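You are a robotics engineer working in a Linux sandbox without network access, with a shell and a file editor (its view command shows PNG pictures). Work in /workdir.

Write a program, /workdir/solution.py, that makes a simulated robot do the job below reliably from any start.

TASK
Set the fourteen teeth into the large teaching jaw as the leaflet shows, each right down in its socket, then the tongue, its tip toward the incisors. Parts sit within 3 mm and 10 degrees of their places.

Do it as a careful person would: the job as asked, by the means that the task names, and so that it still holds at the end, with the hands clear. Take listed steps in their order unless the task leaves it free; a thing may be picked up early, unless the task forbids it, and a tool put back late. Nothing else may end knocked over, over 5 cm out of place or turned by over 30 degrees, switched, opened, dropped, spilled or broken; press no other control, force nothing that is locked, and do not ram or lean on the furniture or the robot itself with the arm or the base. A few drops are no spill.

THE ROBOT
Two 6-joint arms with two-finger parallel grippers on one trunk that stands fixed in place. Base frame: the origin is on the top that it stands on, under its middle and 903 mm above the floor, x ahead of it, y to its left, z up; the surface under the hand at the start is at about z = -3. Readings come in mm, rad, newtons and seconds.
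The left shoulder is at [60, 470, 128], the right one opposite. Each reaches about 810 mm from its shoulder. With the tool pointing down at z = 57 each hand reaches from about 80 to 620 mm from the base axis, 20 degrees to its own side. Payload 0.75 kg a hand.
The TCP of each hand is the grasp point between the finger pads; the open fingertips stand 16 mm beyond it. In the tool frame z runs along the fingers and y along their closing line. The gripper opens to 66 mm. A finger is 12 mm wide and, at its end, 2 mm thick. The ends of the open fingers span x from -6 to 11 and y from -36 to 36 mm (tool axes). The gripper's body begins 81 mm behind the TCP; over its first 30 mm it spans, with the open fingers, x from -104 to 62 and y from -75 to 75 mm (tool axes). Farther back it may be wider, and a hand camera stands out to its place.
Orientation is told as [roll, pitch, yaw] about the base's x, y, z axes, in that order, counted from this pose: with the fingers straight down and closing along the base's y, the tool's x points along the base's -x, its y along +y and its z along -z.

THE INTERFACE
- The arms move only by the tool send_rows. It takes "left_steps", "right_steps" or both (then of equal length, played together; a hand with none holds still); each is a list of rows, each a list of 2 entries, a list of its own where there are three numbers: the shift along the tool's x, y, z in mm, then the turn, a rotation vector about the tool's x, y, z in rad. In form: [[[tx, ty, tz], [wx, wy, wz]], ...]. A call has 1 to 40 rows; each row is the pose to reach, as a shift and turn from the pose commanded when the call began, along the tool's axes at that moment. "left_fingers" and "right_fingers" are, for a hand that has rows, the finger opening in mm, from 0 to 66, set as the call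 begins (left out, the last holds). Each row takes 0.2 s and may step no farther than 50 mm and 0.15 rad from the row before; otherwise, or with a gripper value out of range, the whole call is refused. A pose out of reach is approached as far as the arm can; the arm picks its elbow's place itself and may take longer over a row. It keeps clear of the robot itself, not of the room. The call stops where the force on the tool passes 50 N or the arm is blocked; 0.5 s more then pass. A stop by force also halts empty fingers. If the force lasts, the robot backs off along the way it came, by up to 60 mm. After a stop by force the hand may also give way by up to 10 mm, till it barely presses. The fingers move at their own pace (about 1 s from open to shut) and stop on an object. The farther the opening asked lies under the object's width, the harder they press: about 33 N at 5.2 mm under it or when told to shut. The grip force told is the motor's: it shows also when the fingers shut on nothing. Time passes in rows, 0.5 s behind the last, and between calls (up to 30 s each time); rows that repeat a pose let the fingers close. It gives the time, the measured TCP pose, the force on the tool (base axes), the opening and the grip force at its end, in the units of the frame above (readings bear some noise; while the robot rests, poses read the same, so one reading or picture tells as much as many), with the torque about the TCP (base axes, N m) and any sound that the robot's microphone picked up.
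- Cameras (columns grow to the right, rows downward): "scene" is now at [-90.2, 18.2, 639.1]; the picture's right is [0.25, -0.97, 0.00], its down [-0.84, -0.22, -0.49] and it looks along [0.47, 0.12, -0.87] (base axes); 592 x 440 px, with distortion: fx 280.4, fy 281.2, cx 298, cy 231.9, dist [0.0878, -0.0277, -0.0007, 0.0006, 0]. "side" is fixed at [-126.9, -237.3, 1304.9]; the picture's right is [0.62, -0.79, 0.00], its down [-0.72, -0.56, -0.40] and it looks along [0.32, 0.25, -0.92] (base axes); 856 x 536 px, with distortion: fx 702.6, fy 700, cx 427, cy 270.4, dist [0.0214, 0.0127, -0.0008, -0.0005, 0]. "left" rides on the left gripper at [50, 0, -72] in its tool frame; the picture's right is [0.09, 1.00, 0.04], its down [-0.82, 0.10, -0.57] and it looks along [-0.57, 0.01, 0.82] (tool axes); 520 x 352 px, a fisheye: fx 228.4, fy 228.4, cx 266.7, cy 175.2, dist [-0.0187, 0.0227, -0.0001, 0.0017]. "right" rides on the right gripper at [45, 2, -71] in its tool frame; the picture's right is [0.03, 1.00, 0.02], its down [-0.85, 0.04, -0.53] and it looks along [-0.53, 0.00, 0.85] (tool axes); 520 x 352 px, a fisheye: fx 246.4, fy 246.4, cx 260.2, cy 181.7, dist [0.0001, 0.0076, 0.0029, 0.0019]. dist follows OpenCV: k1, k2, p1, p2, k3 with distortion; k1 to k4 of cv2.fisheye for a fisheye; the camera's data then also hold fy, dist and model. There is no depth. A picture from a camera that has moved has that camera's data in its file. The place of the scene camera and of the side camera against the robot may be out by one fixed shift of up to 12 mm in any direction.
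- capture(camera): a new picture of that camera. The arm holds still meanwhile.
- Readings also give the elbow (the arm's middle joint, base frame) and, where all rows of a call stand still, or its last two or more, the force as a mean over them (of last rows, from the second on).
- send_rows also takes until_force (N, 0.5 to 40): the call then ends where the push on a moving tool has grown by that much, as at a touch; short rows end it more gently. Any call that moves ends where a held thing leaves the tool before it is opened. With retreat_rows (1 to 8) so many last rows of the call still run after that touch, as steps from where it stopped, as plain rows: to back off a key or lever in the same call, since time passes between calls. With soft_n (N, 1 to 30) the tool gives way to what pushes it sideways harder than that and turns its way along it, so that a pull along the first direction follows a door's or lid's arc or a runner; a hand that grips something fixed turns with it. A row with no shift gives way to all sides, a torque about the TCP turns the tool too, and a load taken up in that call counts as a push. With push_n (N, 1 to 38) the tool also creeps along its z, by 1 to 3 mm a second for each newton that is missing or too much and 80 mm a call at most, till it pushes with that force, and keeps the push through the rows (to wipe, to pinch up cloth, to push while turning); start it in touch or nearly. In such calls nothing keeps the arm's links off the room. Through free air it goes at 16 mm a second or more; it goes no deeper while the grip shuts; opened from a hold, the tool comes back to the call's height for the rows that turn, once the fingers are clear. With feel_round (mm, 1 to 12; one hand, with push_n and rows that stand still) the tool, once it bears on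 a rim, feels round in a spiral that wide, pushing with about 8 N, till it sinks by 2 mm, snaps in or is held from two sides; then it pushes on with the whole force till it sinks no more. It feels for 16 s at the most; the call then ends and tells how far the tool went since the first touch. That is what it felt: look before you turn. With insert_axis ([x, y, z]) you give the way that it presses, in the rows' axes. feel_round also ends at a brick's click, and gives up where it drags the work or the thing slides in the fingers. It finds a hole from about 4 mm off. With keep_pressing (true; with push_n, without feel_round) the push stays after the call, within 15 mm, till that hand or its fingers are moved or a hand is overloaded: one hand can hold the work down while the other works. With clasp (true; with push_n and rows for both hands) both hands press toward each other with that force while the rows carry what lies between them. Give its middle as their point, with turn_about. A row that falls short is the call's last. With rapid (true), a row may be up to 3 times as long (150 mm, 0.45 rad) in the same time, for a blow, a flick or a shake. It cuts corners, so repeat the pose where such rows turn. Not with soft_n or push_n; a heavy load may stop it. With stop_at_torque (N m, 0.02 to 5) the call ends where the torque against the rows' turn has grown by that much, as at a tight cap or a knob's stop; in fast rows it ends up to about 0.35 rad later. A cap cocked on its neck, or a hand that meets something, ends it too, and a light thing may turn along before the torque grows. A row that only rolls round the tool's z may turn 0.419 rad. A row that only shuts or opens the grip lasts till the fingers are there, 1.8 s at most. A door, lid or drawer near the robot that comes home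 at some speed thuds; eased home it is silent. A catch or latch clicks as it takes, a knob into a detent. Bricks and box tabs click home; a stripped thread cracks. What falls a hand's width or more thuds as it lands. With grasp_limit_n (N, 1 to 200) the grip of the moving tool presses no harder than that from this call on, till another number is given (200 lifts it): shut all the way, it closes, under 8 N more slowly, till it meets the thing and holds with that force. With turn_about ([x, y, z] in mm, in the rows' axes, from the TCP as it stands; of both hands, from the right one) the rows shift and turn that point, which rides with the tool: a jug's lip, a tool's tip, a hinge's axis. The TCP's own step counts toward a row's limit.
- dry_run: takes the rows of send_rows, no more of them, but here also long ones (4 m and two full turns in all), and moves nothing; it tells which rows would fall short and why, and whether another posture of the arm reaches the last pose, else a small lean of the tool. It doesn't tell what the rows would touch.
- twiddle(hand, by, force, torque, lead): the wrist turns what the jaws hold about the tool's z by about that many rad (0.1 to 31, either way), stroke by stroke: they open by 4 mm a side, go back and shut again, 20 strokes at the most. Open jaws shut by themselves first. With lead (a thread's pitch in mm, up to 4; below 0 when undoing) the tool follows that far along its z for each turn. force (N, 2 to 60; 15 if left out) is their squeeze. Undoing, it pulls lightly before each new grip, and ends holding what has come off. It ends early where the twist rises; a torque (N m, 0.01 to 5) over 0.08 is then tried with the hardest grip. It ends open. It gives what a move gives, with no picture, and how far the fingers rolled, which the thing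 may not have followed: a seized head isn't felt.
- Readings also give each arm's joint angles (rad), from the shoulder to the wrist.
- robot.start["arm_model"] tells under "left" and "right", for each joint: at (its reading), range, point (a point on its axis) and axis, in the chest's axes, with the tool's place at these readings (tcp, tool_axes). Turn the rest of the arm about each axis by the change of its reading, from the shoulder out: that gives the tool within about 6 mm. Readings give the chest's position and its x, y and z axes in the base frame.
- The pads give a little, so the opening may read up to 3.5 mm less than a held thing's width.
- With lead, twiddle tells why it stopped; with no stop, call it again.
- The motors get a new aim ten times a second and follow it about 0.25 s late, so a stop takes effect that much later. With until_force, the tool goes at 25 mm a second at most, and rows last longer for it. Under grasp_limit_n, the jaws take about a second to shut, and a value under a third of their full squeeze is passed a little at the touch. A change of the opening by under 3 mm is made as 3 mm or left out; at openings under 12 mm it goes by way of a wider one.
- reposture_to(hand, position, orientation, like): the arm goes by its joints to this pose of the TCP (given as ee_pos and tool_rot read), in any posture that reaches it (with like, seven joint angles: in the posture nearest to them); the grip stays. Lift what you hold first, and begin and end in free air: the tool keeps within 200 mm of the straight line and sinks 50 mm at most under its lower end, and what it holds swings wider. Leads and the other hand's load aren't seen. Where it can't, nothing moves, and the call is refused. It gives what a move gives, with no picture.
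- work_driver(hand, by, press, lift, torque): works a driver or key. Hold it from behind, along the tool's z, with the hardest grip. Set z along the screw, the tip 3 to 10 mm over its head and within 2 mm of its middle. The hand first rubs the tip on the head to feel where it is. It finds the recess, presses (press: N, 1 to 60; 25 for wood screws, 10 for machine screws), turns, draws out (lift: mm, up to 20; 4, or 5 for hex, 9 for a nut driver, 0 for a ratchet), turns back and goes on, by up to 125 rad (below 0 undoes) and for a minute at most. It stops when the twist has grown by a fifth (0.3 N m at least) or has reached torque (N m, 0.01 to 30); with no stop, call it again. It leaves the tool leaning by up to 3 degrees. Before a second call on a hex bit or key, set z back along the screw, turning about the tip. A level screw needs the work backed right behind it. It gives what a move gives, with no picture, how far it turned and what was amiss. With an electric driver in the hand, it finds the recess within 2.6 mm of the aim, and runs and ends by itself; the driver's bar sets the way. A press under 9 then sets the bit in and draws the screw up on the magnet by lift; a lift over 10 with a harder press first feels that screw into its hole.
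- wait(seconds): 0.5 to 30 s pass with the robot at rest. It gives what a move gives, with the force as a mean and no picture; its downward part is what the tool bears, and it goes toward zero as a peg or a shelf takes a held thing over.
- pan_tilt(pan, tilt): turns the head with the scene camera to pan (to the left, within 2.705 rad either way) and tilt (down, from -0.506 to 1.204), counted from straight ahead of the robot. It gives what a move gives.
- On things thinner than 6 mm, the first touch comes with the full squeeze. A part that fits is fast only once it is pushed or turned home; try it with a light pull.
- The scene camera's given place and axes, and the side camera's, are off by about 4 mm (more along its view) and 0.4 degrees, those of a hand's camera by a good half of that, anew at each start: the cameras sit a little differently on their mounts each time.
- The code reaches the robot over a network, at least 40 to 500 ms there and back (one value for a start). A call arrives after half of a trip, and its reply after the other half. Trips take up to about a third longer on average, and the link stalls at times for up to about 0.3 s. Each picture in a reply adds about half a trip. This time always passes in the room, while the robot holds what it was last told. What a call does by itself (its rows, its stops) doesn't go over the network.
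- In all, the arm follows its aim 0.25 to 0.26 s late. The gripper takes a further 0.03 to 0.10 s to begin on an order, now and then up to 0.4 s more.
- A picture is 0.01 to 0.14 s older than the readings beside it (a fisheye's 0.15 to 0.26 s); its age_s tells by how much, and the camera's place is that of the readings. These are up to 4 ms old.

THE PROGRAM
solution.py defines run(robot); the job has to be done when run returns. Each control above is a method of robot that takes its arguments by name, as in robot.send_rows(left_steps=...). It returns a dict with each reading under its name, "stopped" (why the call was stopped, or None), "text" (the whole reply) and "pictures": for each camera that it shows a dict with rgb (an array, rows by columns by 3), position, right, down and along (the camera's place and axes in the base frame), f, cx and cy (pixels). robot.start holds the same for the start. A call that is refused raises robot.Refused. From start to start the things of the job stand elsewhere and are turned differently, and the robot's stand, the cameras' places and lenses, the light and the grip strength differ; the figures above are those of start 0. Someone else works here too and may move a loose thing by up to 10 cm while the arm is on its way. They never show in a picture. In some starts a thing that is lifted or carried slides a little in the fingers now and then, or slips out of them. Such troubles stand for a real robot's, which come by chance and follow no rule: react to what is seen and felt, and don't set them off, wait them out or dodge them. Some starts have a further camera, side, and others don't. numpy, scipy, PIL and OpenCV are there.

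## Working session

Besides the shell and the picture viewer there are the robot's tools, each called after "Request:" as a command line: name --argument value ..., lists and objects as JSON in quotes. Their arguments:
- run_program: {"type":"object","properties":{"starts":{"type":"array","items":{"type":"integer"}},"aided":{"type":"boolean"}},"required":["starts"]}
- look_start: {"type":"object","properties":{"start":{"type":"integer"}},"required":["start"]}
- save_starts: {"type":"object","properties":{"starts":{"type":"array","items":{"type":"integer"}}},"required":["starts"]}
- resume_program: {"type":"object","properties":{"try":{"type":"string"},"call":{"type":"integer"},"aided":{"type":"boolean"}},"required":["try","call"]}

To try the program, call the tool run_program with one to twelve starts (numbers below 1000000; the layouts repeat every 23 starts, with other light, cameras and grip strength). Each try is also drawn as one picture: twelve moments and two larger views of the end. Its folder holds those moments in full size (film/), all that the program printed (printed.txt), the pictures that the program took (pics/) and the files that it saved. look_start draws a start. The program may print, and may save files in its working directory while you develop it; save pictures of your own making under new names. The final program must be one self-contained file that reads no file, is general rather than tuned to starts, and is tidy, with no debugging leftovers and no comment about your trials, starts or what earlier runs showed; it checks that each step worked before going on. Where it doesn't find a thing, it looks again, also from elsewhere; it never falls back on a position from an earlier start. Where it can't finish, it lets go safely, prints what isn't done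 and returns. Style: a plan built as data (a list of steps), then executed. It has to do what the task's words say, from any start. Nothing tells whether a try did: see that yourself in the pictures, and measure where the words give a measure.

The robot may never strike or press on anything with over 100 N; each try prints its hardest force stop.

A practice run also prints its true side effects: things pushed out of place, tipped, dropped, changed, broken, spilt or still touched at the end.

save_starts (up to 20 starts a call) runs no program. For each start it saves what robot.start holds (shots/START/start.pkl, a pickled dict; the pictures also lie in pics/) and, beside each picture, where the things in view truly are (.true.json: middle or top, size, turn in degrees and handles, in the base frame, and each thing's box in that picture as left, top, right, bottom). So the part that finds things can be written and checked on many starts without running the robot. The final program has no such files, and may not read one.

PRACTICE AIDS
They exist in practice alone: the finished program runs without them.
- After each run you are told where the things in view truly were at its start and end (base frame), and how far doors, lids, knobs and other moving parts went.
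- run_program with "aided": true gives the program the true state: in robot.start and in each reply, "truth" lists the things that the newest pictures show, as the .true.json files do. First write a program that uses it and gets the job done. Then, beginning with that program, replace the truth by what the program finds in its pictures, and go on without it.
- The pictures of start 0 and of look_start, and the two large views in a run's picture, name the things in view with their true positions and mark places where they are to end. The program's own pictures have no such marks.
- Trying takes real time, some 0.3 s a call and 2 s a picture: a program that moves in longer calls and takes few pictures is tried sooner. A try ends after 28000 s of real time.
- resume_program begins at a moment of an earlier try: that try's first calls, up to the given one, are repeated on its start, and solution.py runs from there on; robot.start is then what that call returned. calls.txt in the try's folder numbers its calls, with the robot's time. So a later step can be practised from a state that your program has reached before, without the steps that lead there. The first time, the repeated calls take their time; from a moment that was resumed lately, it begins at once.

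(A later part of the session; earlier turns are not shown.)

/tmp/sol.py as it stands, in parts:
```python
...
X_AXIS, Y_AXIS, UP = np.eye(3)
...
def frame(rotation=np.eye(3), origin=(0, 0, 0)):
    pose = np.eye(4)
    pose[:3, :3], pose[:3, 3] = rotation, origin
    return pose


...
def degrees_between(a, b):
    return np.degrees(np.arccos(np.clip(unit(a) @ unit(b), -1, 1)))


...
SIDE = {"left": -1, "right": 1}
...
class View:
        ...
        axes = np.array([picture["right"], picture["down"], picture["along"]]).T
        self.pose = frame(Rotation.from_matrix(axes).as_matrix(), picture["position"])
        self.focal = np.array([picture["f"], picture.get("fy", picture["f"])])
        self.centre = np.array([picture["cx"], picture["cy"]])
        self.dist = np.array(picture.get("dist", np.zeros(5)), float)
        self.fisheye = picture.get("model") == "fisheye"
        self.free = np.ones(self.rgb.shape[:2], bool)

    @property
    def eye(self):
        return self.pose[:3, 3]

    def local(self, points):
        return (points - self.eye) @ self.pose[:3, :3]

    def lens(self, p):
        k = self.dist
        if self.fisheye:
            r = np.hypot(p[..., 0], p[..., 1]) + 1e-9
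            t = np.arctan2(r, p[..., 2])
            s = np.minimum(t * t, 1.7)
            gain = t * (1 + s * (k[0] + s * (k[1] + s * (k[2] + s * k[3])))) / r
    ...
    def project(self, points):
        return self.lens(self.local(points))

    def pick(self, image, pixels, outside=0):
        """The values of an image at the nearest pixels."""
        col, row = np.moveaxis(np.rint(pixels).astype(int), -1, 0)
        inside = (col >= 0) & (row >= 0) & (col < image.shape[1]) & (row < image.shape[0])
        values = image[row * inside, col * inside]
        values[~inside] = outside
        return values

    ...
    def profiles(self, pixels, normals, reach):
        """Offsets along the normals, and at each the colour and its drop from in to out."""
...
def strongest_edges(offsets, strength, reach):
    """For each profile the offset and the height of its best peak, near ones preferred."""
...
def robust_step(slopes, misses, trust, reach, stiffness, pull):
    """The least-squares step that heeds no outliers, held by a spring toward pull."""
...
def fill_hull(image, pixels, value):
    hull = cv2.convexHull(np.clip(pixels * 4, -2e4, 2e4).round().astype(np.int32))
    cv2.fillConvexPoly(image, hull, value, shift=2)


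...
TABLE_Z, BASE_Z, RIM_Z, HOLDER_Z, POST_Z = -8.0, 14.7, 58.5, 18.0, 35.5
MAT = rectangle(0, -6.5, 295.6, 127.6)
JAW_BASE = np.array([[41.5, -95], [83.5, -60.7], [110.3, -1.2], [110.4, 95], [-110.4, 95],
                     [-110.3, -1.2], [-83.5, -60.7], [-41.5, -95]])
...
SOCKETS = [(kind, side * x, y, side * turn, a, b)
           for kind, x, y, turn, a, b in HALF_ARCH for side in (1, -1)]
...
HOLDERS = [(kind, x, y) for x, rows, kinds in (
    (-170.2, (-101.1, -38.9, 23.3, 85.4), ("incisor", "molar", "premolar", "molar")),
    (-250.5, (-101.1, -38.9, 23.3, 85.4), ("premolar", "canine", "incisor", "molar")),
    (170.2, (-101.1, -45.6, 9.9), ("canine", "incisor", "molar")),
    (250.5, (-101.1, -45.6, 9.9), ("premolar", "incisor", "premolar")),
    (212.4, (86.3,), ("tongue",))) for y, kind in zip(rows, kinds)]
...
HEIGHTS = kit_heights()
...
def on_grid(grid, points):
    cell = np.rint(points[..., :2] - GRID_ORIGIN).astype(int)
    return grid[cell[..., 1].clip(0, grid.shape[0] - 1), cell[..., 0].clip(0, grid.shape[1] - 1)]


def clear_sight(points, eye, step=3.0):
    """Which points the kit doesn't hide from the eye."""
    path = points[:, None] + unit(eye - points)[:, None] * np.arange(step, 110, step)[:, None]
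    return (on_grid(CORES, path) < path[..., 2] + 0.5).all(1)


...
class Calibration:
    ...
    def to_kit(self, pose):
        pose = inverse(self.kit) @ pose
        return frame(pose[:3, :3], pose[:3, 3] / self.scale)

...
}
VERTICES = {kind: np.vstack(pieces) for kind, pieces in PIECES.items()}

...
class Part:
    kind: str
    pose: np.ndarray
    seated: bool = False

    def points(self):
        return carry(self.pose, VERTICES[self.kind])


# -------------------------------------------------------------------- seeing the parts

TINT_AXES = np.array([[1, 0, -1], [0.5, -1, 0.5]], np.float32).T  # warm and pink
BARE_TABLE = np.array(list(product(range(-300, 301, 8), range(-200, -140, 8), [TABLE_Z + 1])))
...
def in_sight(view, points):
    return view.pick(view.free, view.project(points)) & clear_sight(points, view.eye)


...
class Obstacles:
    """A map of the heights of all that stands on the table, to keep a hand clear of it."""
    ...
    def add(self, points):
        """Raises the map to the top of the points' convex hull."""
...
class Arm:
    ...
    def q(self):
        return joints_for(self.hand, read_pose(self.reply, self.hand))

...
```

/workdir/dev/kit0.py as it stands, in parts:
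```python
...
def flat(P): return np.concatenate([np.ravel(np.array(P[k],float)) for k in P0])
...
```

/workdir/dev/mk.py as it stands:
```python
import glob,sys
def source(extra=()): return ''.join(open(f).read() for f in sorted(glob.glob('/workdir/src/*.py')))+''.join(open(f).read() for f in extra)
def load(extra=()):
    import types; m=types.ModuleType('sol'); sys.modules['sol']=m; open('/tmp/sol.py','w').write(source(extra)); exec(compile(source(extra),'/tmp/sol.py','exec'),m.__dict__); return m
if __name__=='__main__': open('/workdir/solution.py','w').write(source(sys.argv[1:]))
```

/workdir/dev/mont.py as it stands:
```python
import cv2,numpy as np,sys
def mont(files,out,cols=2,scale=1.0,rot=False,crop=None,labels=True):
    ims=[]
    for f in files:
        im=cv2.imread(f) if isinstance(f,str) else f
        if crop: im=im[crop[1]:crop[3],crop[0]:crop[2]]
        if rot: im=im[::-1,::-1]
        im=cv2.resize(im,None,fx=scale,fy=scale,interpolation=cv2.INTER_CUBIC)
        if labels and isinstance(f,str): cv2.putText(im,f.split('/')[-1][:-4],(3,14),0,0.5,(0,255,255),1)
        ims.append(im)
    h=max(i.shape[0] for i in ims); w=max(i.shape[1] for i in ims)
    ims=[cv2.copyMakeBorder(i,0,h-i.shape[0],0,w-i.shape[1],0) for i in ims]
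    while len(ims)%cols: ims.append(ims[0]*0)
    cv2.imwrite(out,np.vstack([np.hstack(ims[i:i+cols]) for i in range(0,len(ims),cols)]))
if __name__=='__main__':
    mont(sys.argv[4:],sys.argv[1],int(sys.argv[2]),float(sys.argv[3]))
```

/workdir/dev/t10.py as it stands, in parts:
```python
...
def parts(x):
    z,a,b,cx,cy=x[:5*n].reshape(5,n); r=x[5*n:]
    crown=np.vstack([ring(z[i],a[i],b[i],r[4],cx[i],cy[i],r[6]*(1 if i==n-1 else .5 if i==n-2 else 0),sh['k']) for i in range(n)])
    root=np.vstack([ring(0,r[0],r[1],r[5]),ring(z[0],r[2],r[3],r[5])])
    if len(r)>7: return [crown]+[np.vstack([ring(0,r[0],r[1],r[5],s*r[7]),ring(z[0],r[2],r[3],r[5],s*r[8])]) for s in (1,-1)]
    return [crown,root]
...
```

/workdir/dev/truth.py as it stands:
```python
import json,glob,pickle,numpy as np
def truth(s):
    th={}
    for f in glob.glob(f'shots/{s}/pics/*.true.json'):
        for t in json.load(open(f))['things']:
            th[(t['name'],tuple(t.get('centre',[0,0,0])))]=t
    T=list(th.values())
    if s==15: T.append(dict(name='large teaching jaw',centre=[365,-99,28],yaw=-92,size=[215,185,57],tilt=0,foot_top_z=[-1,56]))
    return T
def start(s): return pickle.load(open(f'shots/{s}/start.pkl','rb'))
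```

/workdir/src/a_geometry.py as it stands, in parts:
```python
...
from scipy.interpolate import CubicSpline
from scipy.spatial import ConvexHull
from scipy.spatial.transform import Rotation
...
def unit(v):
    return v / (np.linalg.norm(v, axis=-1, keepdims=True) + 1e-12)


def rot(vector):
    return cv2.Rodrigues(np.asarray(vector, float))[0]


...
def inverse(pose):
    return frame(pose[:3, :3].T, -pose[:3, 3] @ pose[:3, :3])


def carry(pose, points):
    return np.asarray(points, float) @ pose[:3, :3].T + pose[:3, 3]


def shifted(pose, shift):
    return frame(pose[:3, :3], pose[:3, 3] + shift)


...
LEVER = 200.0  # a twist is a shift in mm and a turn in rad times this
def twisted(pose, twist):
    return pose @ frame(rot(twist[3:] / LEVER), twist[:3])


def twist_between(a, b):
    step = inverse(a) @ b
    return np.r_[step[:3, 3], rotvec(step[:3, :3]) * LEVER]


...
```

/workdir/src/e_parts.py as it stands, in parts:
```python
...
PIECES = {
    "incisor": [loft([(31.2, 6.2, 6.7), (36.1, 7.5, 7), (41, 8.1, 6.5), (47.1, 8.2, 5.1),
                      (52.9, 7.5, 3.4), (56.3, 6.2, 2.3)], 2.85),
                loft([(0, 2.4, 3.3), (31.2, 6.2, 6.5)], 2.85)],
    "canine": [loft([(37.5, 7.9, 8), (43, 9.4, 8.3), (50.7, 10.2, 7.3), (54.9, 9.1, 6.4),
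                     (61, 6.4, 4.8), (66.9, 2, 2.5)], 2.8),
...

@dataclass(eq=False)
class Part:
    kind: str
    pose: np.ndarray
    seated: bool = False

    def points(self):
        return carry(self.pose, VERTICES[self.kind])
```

View /workdir/v/a.png

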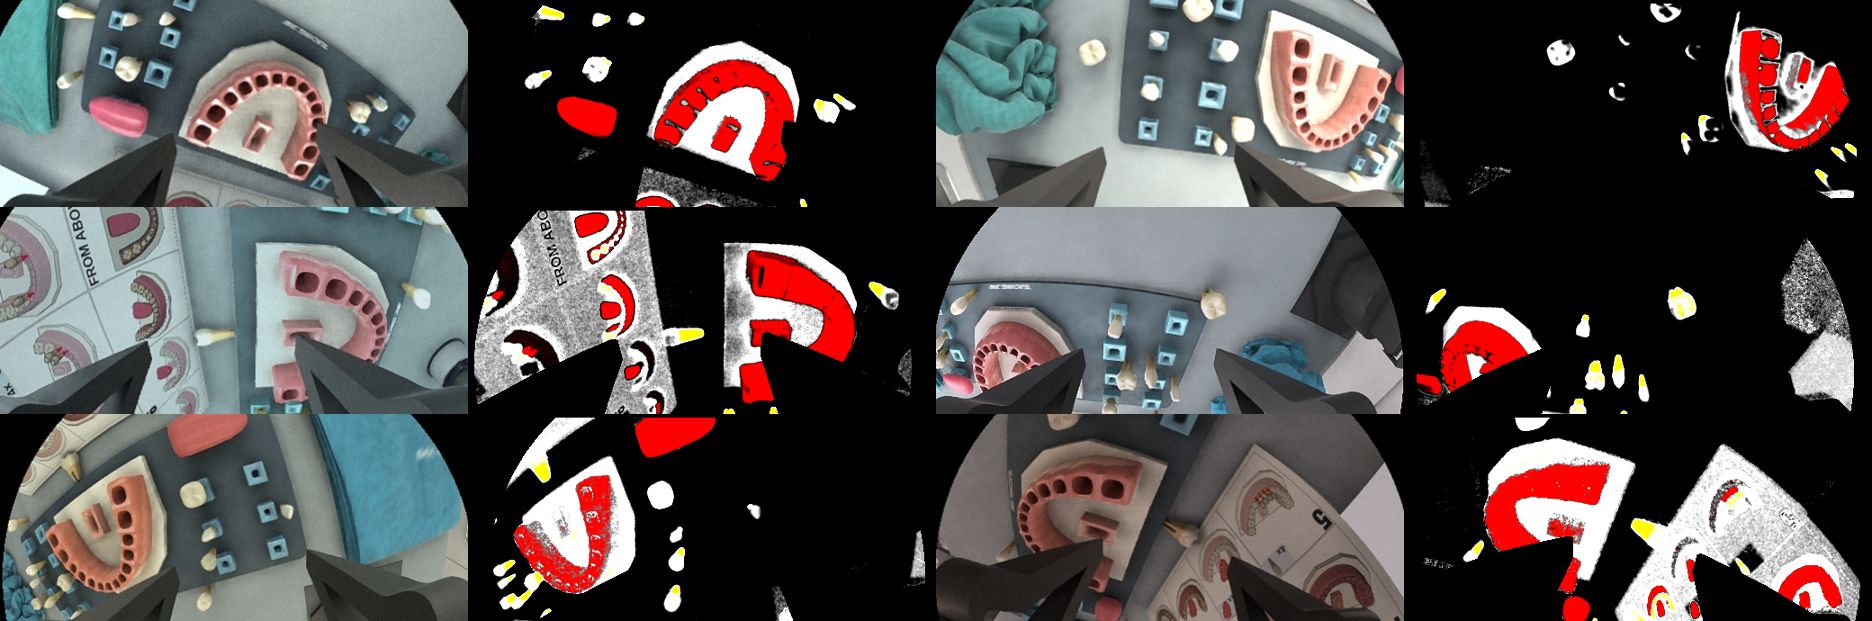

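```bash
cd /workdir && python3 - <<'E'
import sys,pickle; sys.path.insert(0,'dev')
from t18 import *
for s in (0,8,12,14,16,19):
    b=pickle.load(open(f'v/b{s}.pkl','rb')); c=b.calibration
    P=[]
    for t in b.truth:
        k=t['name'].split()[-1]
        if k in ('molar','premolar') and t['tilt']<5: P.append(c.to_kit(frame(origin=t['centre']))[:3,3]+UP*20)
    P=np.array(P); P=(P[:,None]+np.random.default_rng(0).uniform(-4,4,(30,3))).reshape(-1,3)
    for h in SIDE:
        vs=[v for v in b.views if v.hand==h]
        col=np.vstack([v.pick(v.smooth,v.project(P[in_sight(v,P)])) for v in vs]).astype(float)
        tab=np.vstack([v.pick(v.smooth,v.project(BARE_TABLE[in_sight(v,BARE_TABLE)])) for v in vs]).astype(float)
        o=np.argsort(col.sum(1)); q=lambda a,b:np.median(col[o[int(a*len(o)):int(b*len(o))]],0).astype(int)
        o2=np.argsort(tab.sum(1)); q2=lambda a,b:np.median(tab[o2[int(a*len(o2)):int(b*len(o2))]],0).astype(int)
        print(s,h[0],'crown',q(.1,.2),q(.45,.55),q(.7,.8),q(.9,1),'table',q2(.05,.15),q2(.45,.55),q2(.95,1))
E
```

```text
0 l crown [185 174 151] [213 203 178] [226 219 196] [245 238 214] table [170 175 168] [200 206 201] [249 254 247]
0 r crown [168 156 129] [203 187 155] [221 205 173] [246 239 208] table [146 146 136] [174 175 164] [225 225 208]
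8 l crown [146 127 110] [159 139 121] [166 147 128] [181 160 140] table [102  96  95] [112 106 105] [129 122 119]
8 r crown [177 171 140] [197 192 157] [208 204 168] [230 229 188] table [110 116 109] [128 135 128] [151 160 150]
12 l crown [220 211 184] [253 251 227] [255 255 246] [255 255 254] table [191 198 193] [226 234 227] [255 255 255]
12 r crown [188 188 167] [222 225 201] [238 242 217] [252 254 243] table [144 158 158] [166 182 181] [197 215 212]
14 l crown [171 166 152] [195 189 173] [211 202 185] [228 219 203] table [119 126 131] [143 151 159] [173 183 193]
14 r crown [151 151 124] [188 182 149] [204 201 165] [227 222 182] table [ 98 107 103] [127 140 135] [157 170 162]
16 l crown [188 179 162] [229 221 203] [237 232 221] [250 246 243] table [124 128 131] [154 160 166] [203 194 192]
16 r crown [181 200 181] [197 219 207] [211 230 226] [222 240 244] table [106 127 129] [127 152 156] [211 230 221]
19 l crown [146 146 117] [176 175 146] [197 196 164] [217 216 181] table [111 121 112] [127 138 130] [155 168 157]
19 r crown [161 164 150] [184 186 171] [195 198 183] [209 216 199] table [107 121 123] [125 141 144] [148 166 169]
```

```bash
cd /workdir && cat > src/f_seeing.py <<'E'
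# -------------------------------------------------------------------- seeing the parts

TINT_AXES = np.array([[1, 0, -1], [0.5, -1, 0.5], [0.3, 0.4, 0.3]], np.float32).T  # warm, pink, light
BARE_TABLE = np.array(list(product(range(-300, 301, 8), range(-200, -140, 8), [TABLE_Z + 1])))


def tint(rgb):
    return np.log(rgb + np.float32(8)) @ TINT_AXES


def ramp(value, low, high):
    return np.clip((value - low) / (high - low), 0, 1)


def in_sight(view, points):
    return view.pick(view.free, view.project(points)) & clear_sight(points, view.eye)


def neutral_tint(views):
    """The tint in which a camera shows the grey table."""
    colours = [view.pick(view.smooth, view.project(BARE_TABLE[in_sight(view, BARE_TABLE)]))
               for view in views]
    return np.median(tint(np.vstack(colours)), 0)


def paint(view, neutral):
    """Gives a view maps of how much each pixel looks like a tooth and like the tongue."""
    warm, pink, light = np.moveaxis(tint(view.smooth) - neutral, -1, 0)
    rosy = ramp(pink - 0.15 * warm, 0.015, 0.06)
    glare = np.maximum(ramp(light, 0.15, 0.3), ramp(view.smooth.max(-1), 245.0, 252.0))
    view.ivory = np.maximum(ramp(warm, 0.02, 0.1), 0.6 * glare * ramp(warm, -0.14, -0.07)) * (1 - rosy)
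    view.yellow = ramp(warm, 0.24, 0.34) * (1 - ramp(pink, -0.02, 0.02))
    view.red = ramp(warm, 0.15, 0.35) * rosy


def free_of(view, parts):
    """Where a view shows neither its own fingers nor these parts."""
    covered = np.zeros(view.free.shape, np.uint8)
    for part in parts:
        if view.local(part.middle)[2] > 10:
            for piece in PIECES[part.kind]:
                fill_hull(covered, view.project(carry(part.pose, piece[::2])), 1)
    return view.free & (cv2.dilate(covered, np.ones((3, 3))) == 0)


def outline(view, part, free):
    """Points, pixels and outward normals along the part's silhouette, where it can be seen."""
    loops = []
    for piece in PIECES[part.kind]:
        points = carry(part.pose, piece)
        pixels = view.project(points)
        rim = cv2.convexHull(pixels.astype(np.float32), returnPoints=False)[:, 0]
        loop = np.c_[points, pixels][np.r_[rim, rim[0]]]
        length = np.r_[0, np.cumsum(np.linalg.norm(np.diff(loop[:, 3:], axis=0), axis=1))]
        at = np.linspace(0, length[-1], int(np.clip(length[-1] / 2.5, 12, 70)), endpoint=False)
        loop = np.stack([np.interp(at, length, column) for column in loop.T], 1)
        chords = np.roll(loop[:, 3:], -1, 0) - np.roll(loop[:, 3:], 1, 0)
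        loops.append(np.c_[loop, unit(chords)[:, ::-1] * [1, -1]])
    kept = []
    for loop in loops:
        seen = view.pick(free, loop[:, 3:5]) & view.pick(free, loop[:, 3:5] + 2 * loop[:, 5:])
        for other in loops:
            if other is not loop:
                beyond = loop[:, 3:5] @ other[:, 5:].T - (other[:, 3:5] * other[:, 5:]).sum(1)
                seen &= beyond.max(1) > 0.7
        kept.append(loop[seen])
    kept = np.vstack(kept)
    return np.split(kept[clear_sight(kept[:, :3] + UP, view.eye)], [3, 5], 1)


def outline_misses(view, part, free, reach):
    """Along the silhouette: slopes by the part's twist, normals, misses in pixels and trust."""
    points, pixels, normals = outline(view, part, free)
    if len(points) < 6:
        return np.zeros((0, 10))
    offsets, colour, drop = view.profiles(pixels, normals, reach)
    likeness = view.red if part.kind == "tongue" else view.ivory
    inside, outside = (view.pick(likeness, pixels[:, None] + normals[:, None] * (offsets[:, None] + side))
                       for side in (-1.5, 2))
    strength = np.linalg.norm(drop, axis=-1) / (colour.mean(-1) + 40) * inside * (1 - 0.6 * outside)
    misses, strength = strongest_edges(offsets, strength, reach)
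    slopes = view.slopes(points, normals) @ part.pose[:3, :3]
    turns = np.cross(carry(inverse(part.pose), points), slopes) / LEVER
    return np.c_[slopes, turns, normals, misses, ramp(strength, 0.008, 0.035)]


def spring(pivot, shifts, degrees):
    """Stiffness of a twist that moves the pivot by about these mm and turns by these degrees."""
    motion = np.eye(6)
    motion[:3, 3:] = np.cross(np.eye(3), pivot).T / LEVER
    spread = np.r_[np.broadcast_to(shifts, 3), np.radians(np.broadcast_to(degrees, 3)) * LEVER]
    return motion.T @ np.diag(spread ** -2.0) @ motion


def fit(part, sights, stiffness, reaches):
    """Moves a part till its silhouette matches in the sights, which are views with their masks.

    Gives the share of the silhouette that matches and the number of samples along it.
    """
    start, share, count = part.pose, 0.0, 0
    for reach in reaches:
        tables = [outline_misses(view, part, free, reach) for view, free in sights]
        table = np.vstack(tables + [np.zeros((0, 10))])
        if len(table) < 12:
            return 0.0, 0
        # every picture may also lie a little aside and show its edges a little too wide
        leeway = block_diag(*[np.c_[t[:, 6:8], np.ones(len(t))] for t in tables if len(t)])
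        step, _, misses = robust_step(
            np.c_[table[:, :6], leeway], table[:, 8], table[:, 9], reach,
            block_diag(stiffness, np.eye(leeway.shape[1]) * 12),
            np.r_[twist_between(part.pose, start), np.zeros(leeway.shape[1])])
        part.pose = twisted(part.pose, step[:6])
        share, count = np.mean(table[:, 9] * np.exp(-0.5 * (misses / 0.6) ** 2)), len(table)
    return share, count


E
python3 - <<'E'
import re
s=open('/workdir/src/a_geometry.py').read()
s=s.replace("from scipy.spatial import ConvexHull","from scipy.linalg import block_diag\nfrom scipy.spatial import ConvexHull")
open('/workdir/src/a_geometry.py','w').write(s)
s=open('/workdir/src/e_parts.py').read()
s=s.replace('''    def points(self):''','''    @property
    def middle(self):
        """The middle of its crown."""
        return carry(self.pose, MIDDLES[self.kind])

    def points(self):''')
s=s.replace('''

@dataclass(eq=False)
class Part''','''MIDDLES = {kind: UP * pieces[0][:, 2].mean() for kind, pieces in PIECES.items()}


@dataclass(eq=False)
class Part''')
open('/workdir/src/e_parts.py','w').write(s)
E
cat > dev/bb.py <<'E'
import sys,pickle,time; sys.path.insert(0,'dev')
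import mk; mk.load(); from sol import *
from mont import mont
np.set_printoptions(precision=2,suppress=True,linewidth=200)
HT=dict(incisor=57,canine=68,premolar=58,molar=52.5,tongue=45)
def load(s):
    b=pickle.load(open(f'v/b{s}.pkl','rb'))
    for h in SIDE:
        vs=[v for v in b.views if v.hand==h]; n=neutral_tint(vs)
        for v in vs: paint(v,n)
    return b
def true_parts(c,truth):
    out=[]
    for t in truth:
        k=t['name'].split()[-1]
        if k in HT:
            T=c.to_kit(frame(rot(UP*np.radians(t['yaw'])),t['centre'])); p=Part(k,shifted(T,-UP*HT[k]/2)); p.tilt=t['tilt']; p.centre=T[:3,3]; p.t=t; out.append(p)
    return out
def centre(p): return carry(p.pose,UP*HT[p.kind]/2)
def yaw(p): return np.degrees(np.arctan2(p.pose[1,0],p.pose[0,0]))
def crop(v,p,free=None,size=(70,90),z=3,others=()):
    u=np.vstack([outline(v,q,v.free if free is None else free)[1] for q in (p,*others)]); o=np.round(v.project(centre(p))).astype(int)-np.array(size)//2
    im=cv2.warpAffine(v.rgb[...,::-1],np.array([[z,0,-z*o[0]],[0,z,-z*o[1]]],float),(size[0]*z,size[1]*z),flags=cv2.INTER_CUBIC)
    for q in u: cv2.circle(im,tuple(np.round((q-o)*z*16).astype(int)),16,(255,0,0),-1,cv2.LINE_AA,4)
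    return im
E
cat > dev/t20.py <<'E'
from bb import *
for s in map(int,sys.argv[1:]):
    b=load(s); P=true_parts(b.calibration,b.truth); print(s,len(P))
    for p in P:
        if p.tilt>5: continue
        sights=[(v,free_of(v,[q for q in P if q is not p and q.tilt<5])) for v in b.views if np.linalg.norm(v.eye-p.middle)<340 and in_sight(v,p.middle[None])[0]]
        res=[]; t0=time.time()
        for k in (['tongue'] if p.kind=='tongue' else ['incisor','canine','premolar','molar']):
            best=None
            for y in ((0,np.pi) if k=='tongue' else (0.3,0.3+np.pi/2)):
                q=Part(k,p.pose@frame(rot(UP*y*(1 if k!='tongue' else 1)),(2,-1,0))); sc,n=fit(q,sights,spring(MIDDLES[k],(10,10,.5),(1,1,60)),(5,4,3,2,2))
                res.append((sc,k,q,n))
        res.sort(key=lambda r:-r[0]); sc,k,q,n=res[0]
        print(f'{p.kind:9}',len(sights),k==p.kind,centre(q)-p.centre,round((yaw(q)-yaw(p)+90)%180-90),' '.join(f'{r[1][:3]} {r[0]:.2f}' for r in res[:4]),f'{time.time()-t0:.1f}s')
E
python3 dev/t20.py 0 12 16
```

```text
0 15
incisor   5 True [2.21 7.8  0.44] -6 inc 0.78 inc 0.78 can 0.37 pre 0.29 0.2s
incisor   7 False [-0.1   6.43  5.44] -73 can 0.42 pre 0.36 inc 0.33 inc 0.32 0.3s
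canine    5 True [1.9  6.97 0.64] 5 can 0.65 can 0.64 inc 0.45 inc 0.43 0.2s
premolar  5 True [ 0.61 10.2   0.43] 40 pre 0.57 pre 0.54 can 0.49 can 0.45 0.2s
premolar  3 True [0.26 6.71 0.18] 0 pre 0.87 can 0.55 pre 0.49 can 0.48 0.1s
molar     7 True [-0.86 10.15  1.67] 1 mol 0.84 mol 0.61 pre 0.32 pre 0.31 0.3s
molar     3 True [1.33 7.03 0.59] 3 mol 0.72 mol 0.58 can 0.47 pre 0.46 0.1s
incisor   4 True [-1.02  7.18  0.08] 75 inc 0.36 can 0.22 inc 0.21 mol 0.17 0.2s
incisor   5 True [1.51 6.96 0.35] 0 inc 0.76 inc 0.73 can 0.44 can 0.42 0.2s
canine    5 True [-0.   10.08  1.05] -5 can 0.71 can 0.69 pre 0.44 inc 0.44 0.2s
premolar  4 True [2.39 7.26 0.6 ] 13 pre 0.62 pre 0.58 can 0.57 can 0.50 0.2s
molar     3 True [0.15 6.61 0.48] 0 mol 0.75 mol 0.55 pre 0.46 can 0.38 0.1s
molar     7 True [1.67 7.36 1.44] 1 mol 0.86 mol 0.61 pre 0.39 pre 0.37 0.3s
tongue    4 True [-3.51 -1.72 -0.01] -10 ton 0.19 ton 0.18 0.1s
12 15
incisor   6 True [-1.37 -1.52 -0.07] -6 inc 0.81 inc 0.80 can 0.40 can 0.39 0.3s
incisor   6 True [-1.96 -0.84 -0.09] -4 inc 0.81 inc 0.80 can 0.39 can 0.38 0.3s
canine    5 True [-1.24 -2.98  0.49] -1 can 0.87 can 0.85 pre 0.47 pre 0.44 0.2s
premolar  6 True [-1.84 -1.6   0.38] 0 pre 0.80 can 0.56 pre 0.49 inc 0.44 0.3s
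molar     7 True [-2.52 -0.35  0.72] 0 mol 0.84 mol 0.56 pre 0.33 pre 0.33 0.3s
molar     4 True [-0.92 -2.51  0.51] 1 mol 0.88 mol 0.69 inc 0.55 pre 0.42 0.2s
incisor   5 True [-2.03 -0.64  0.05] -3 inc 0.84 inc 0.83 can 0.43 can 0.41 0.3s
incisor   5 True [-1.56 -2.8  -0.13] -3 inc 0.85 inc 0.84 can 0.37 can 0.34 0.3s
canine    3 True [-2.48 -0.68  0.26] -1 can 0.85 can 0.82 pre 0.62 pre 0.50 0.1s
premolar  3 True [-1.37 -2.43  0.12] 2 pre 0.79 pre 0.62 can 0.60 can 0.54 0.1s
premolar  3 True [-3.79 -1.18  0.36] -3 pre 0.85 can 0.61 pre 0.60 can 0.57 0.2s
molar     5 True [-1.67 -2.54  0.41] 2 mol 0.85 mol 0.65 can 0.38 pre 0.35 0.2s
molar     6 True [-1.51 -1.87  0.79] 0 mol 0.89 mol 0.63 pre 0.30 pre 0.29 0.3s
tongue    3 True [-4.33 -1.63  0.08] 1 ton 0.87 ton 0.36 0.0s
16 15
incisor   6 True [3.87 3.5  0.07] 0 inc 0.85 inc 0.84 can 0.38 can 0.31 0.2s
incisor   6 True [ 3.97 -1.48  0.44] 0 inc 0.84 inc 0.39 can 0.35 can 0.32 0.2s
canine    6 True [4.99 4.04 0.38] -2 can 0.82 can 0.77 inc 0.47 pre 0.47 0.2s
premolar  4 True [ 2.82 -1.63  0.38] 0 pre 0.87 pre 0.65 can 0.48 can 0.44 0.2s
molar     6 True [ 5.13 -1.78  0.46] 0 mol 0.90 mol 0.58 can 0.33 pre 0.31 0.2s
molar     3 True [3.51 4.53 0.36] -2 mol 0.82 mol 0.73 inc 0.45 inc 0.40 0.1s
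incisor   4 True [ 4.06 -2.9   0.14] -4 inc 0.83 inc 0.80 can 0.40 can 0.39 0.2s
incisor   5 True [ 5.95  3.93 -0.01] -6 inc 0.88 inc 0.88 can 0.38 can 0.33 0.2s
canine    4 True [ 3.62 -1.6   0.37] 3 can 0.83 inc 0.55 inc 0.54 can 0.50 0.2s
premolar  3 True [7.87 3.71 0.1 ] -7 pre 0.84 pre 0.83 can 0.66 can 0.63 0.2s
premolar  5 True [3.54 0.42 0.64] -2 pre 0.82 pre 0.52 can 0.51 can 0.50 0.2s
molar     5 True [6.91 2.91 0.46] 1 mol 0.85 mol 0.59 can 0.46 inc 0.45 0.2s
molar     7 True [5.07 3.43 0.47] 0 mol 0.87 mol 0.60 pre 0.39 pre 0.39 0.3s
tongue    4 True [ 4.45 -2.75 -0.03] 0 ton 0.87 ton 0.35 0.0s
```

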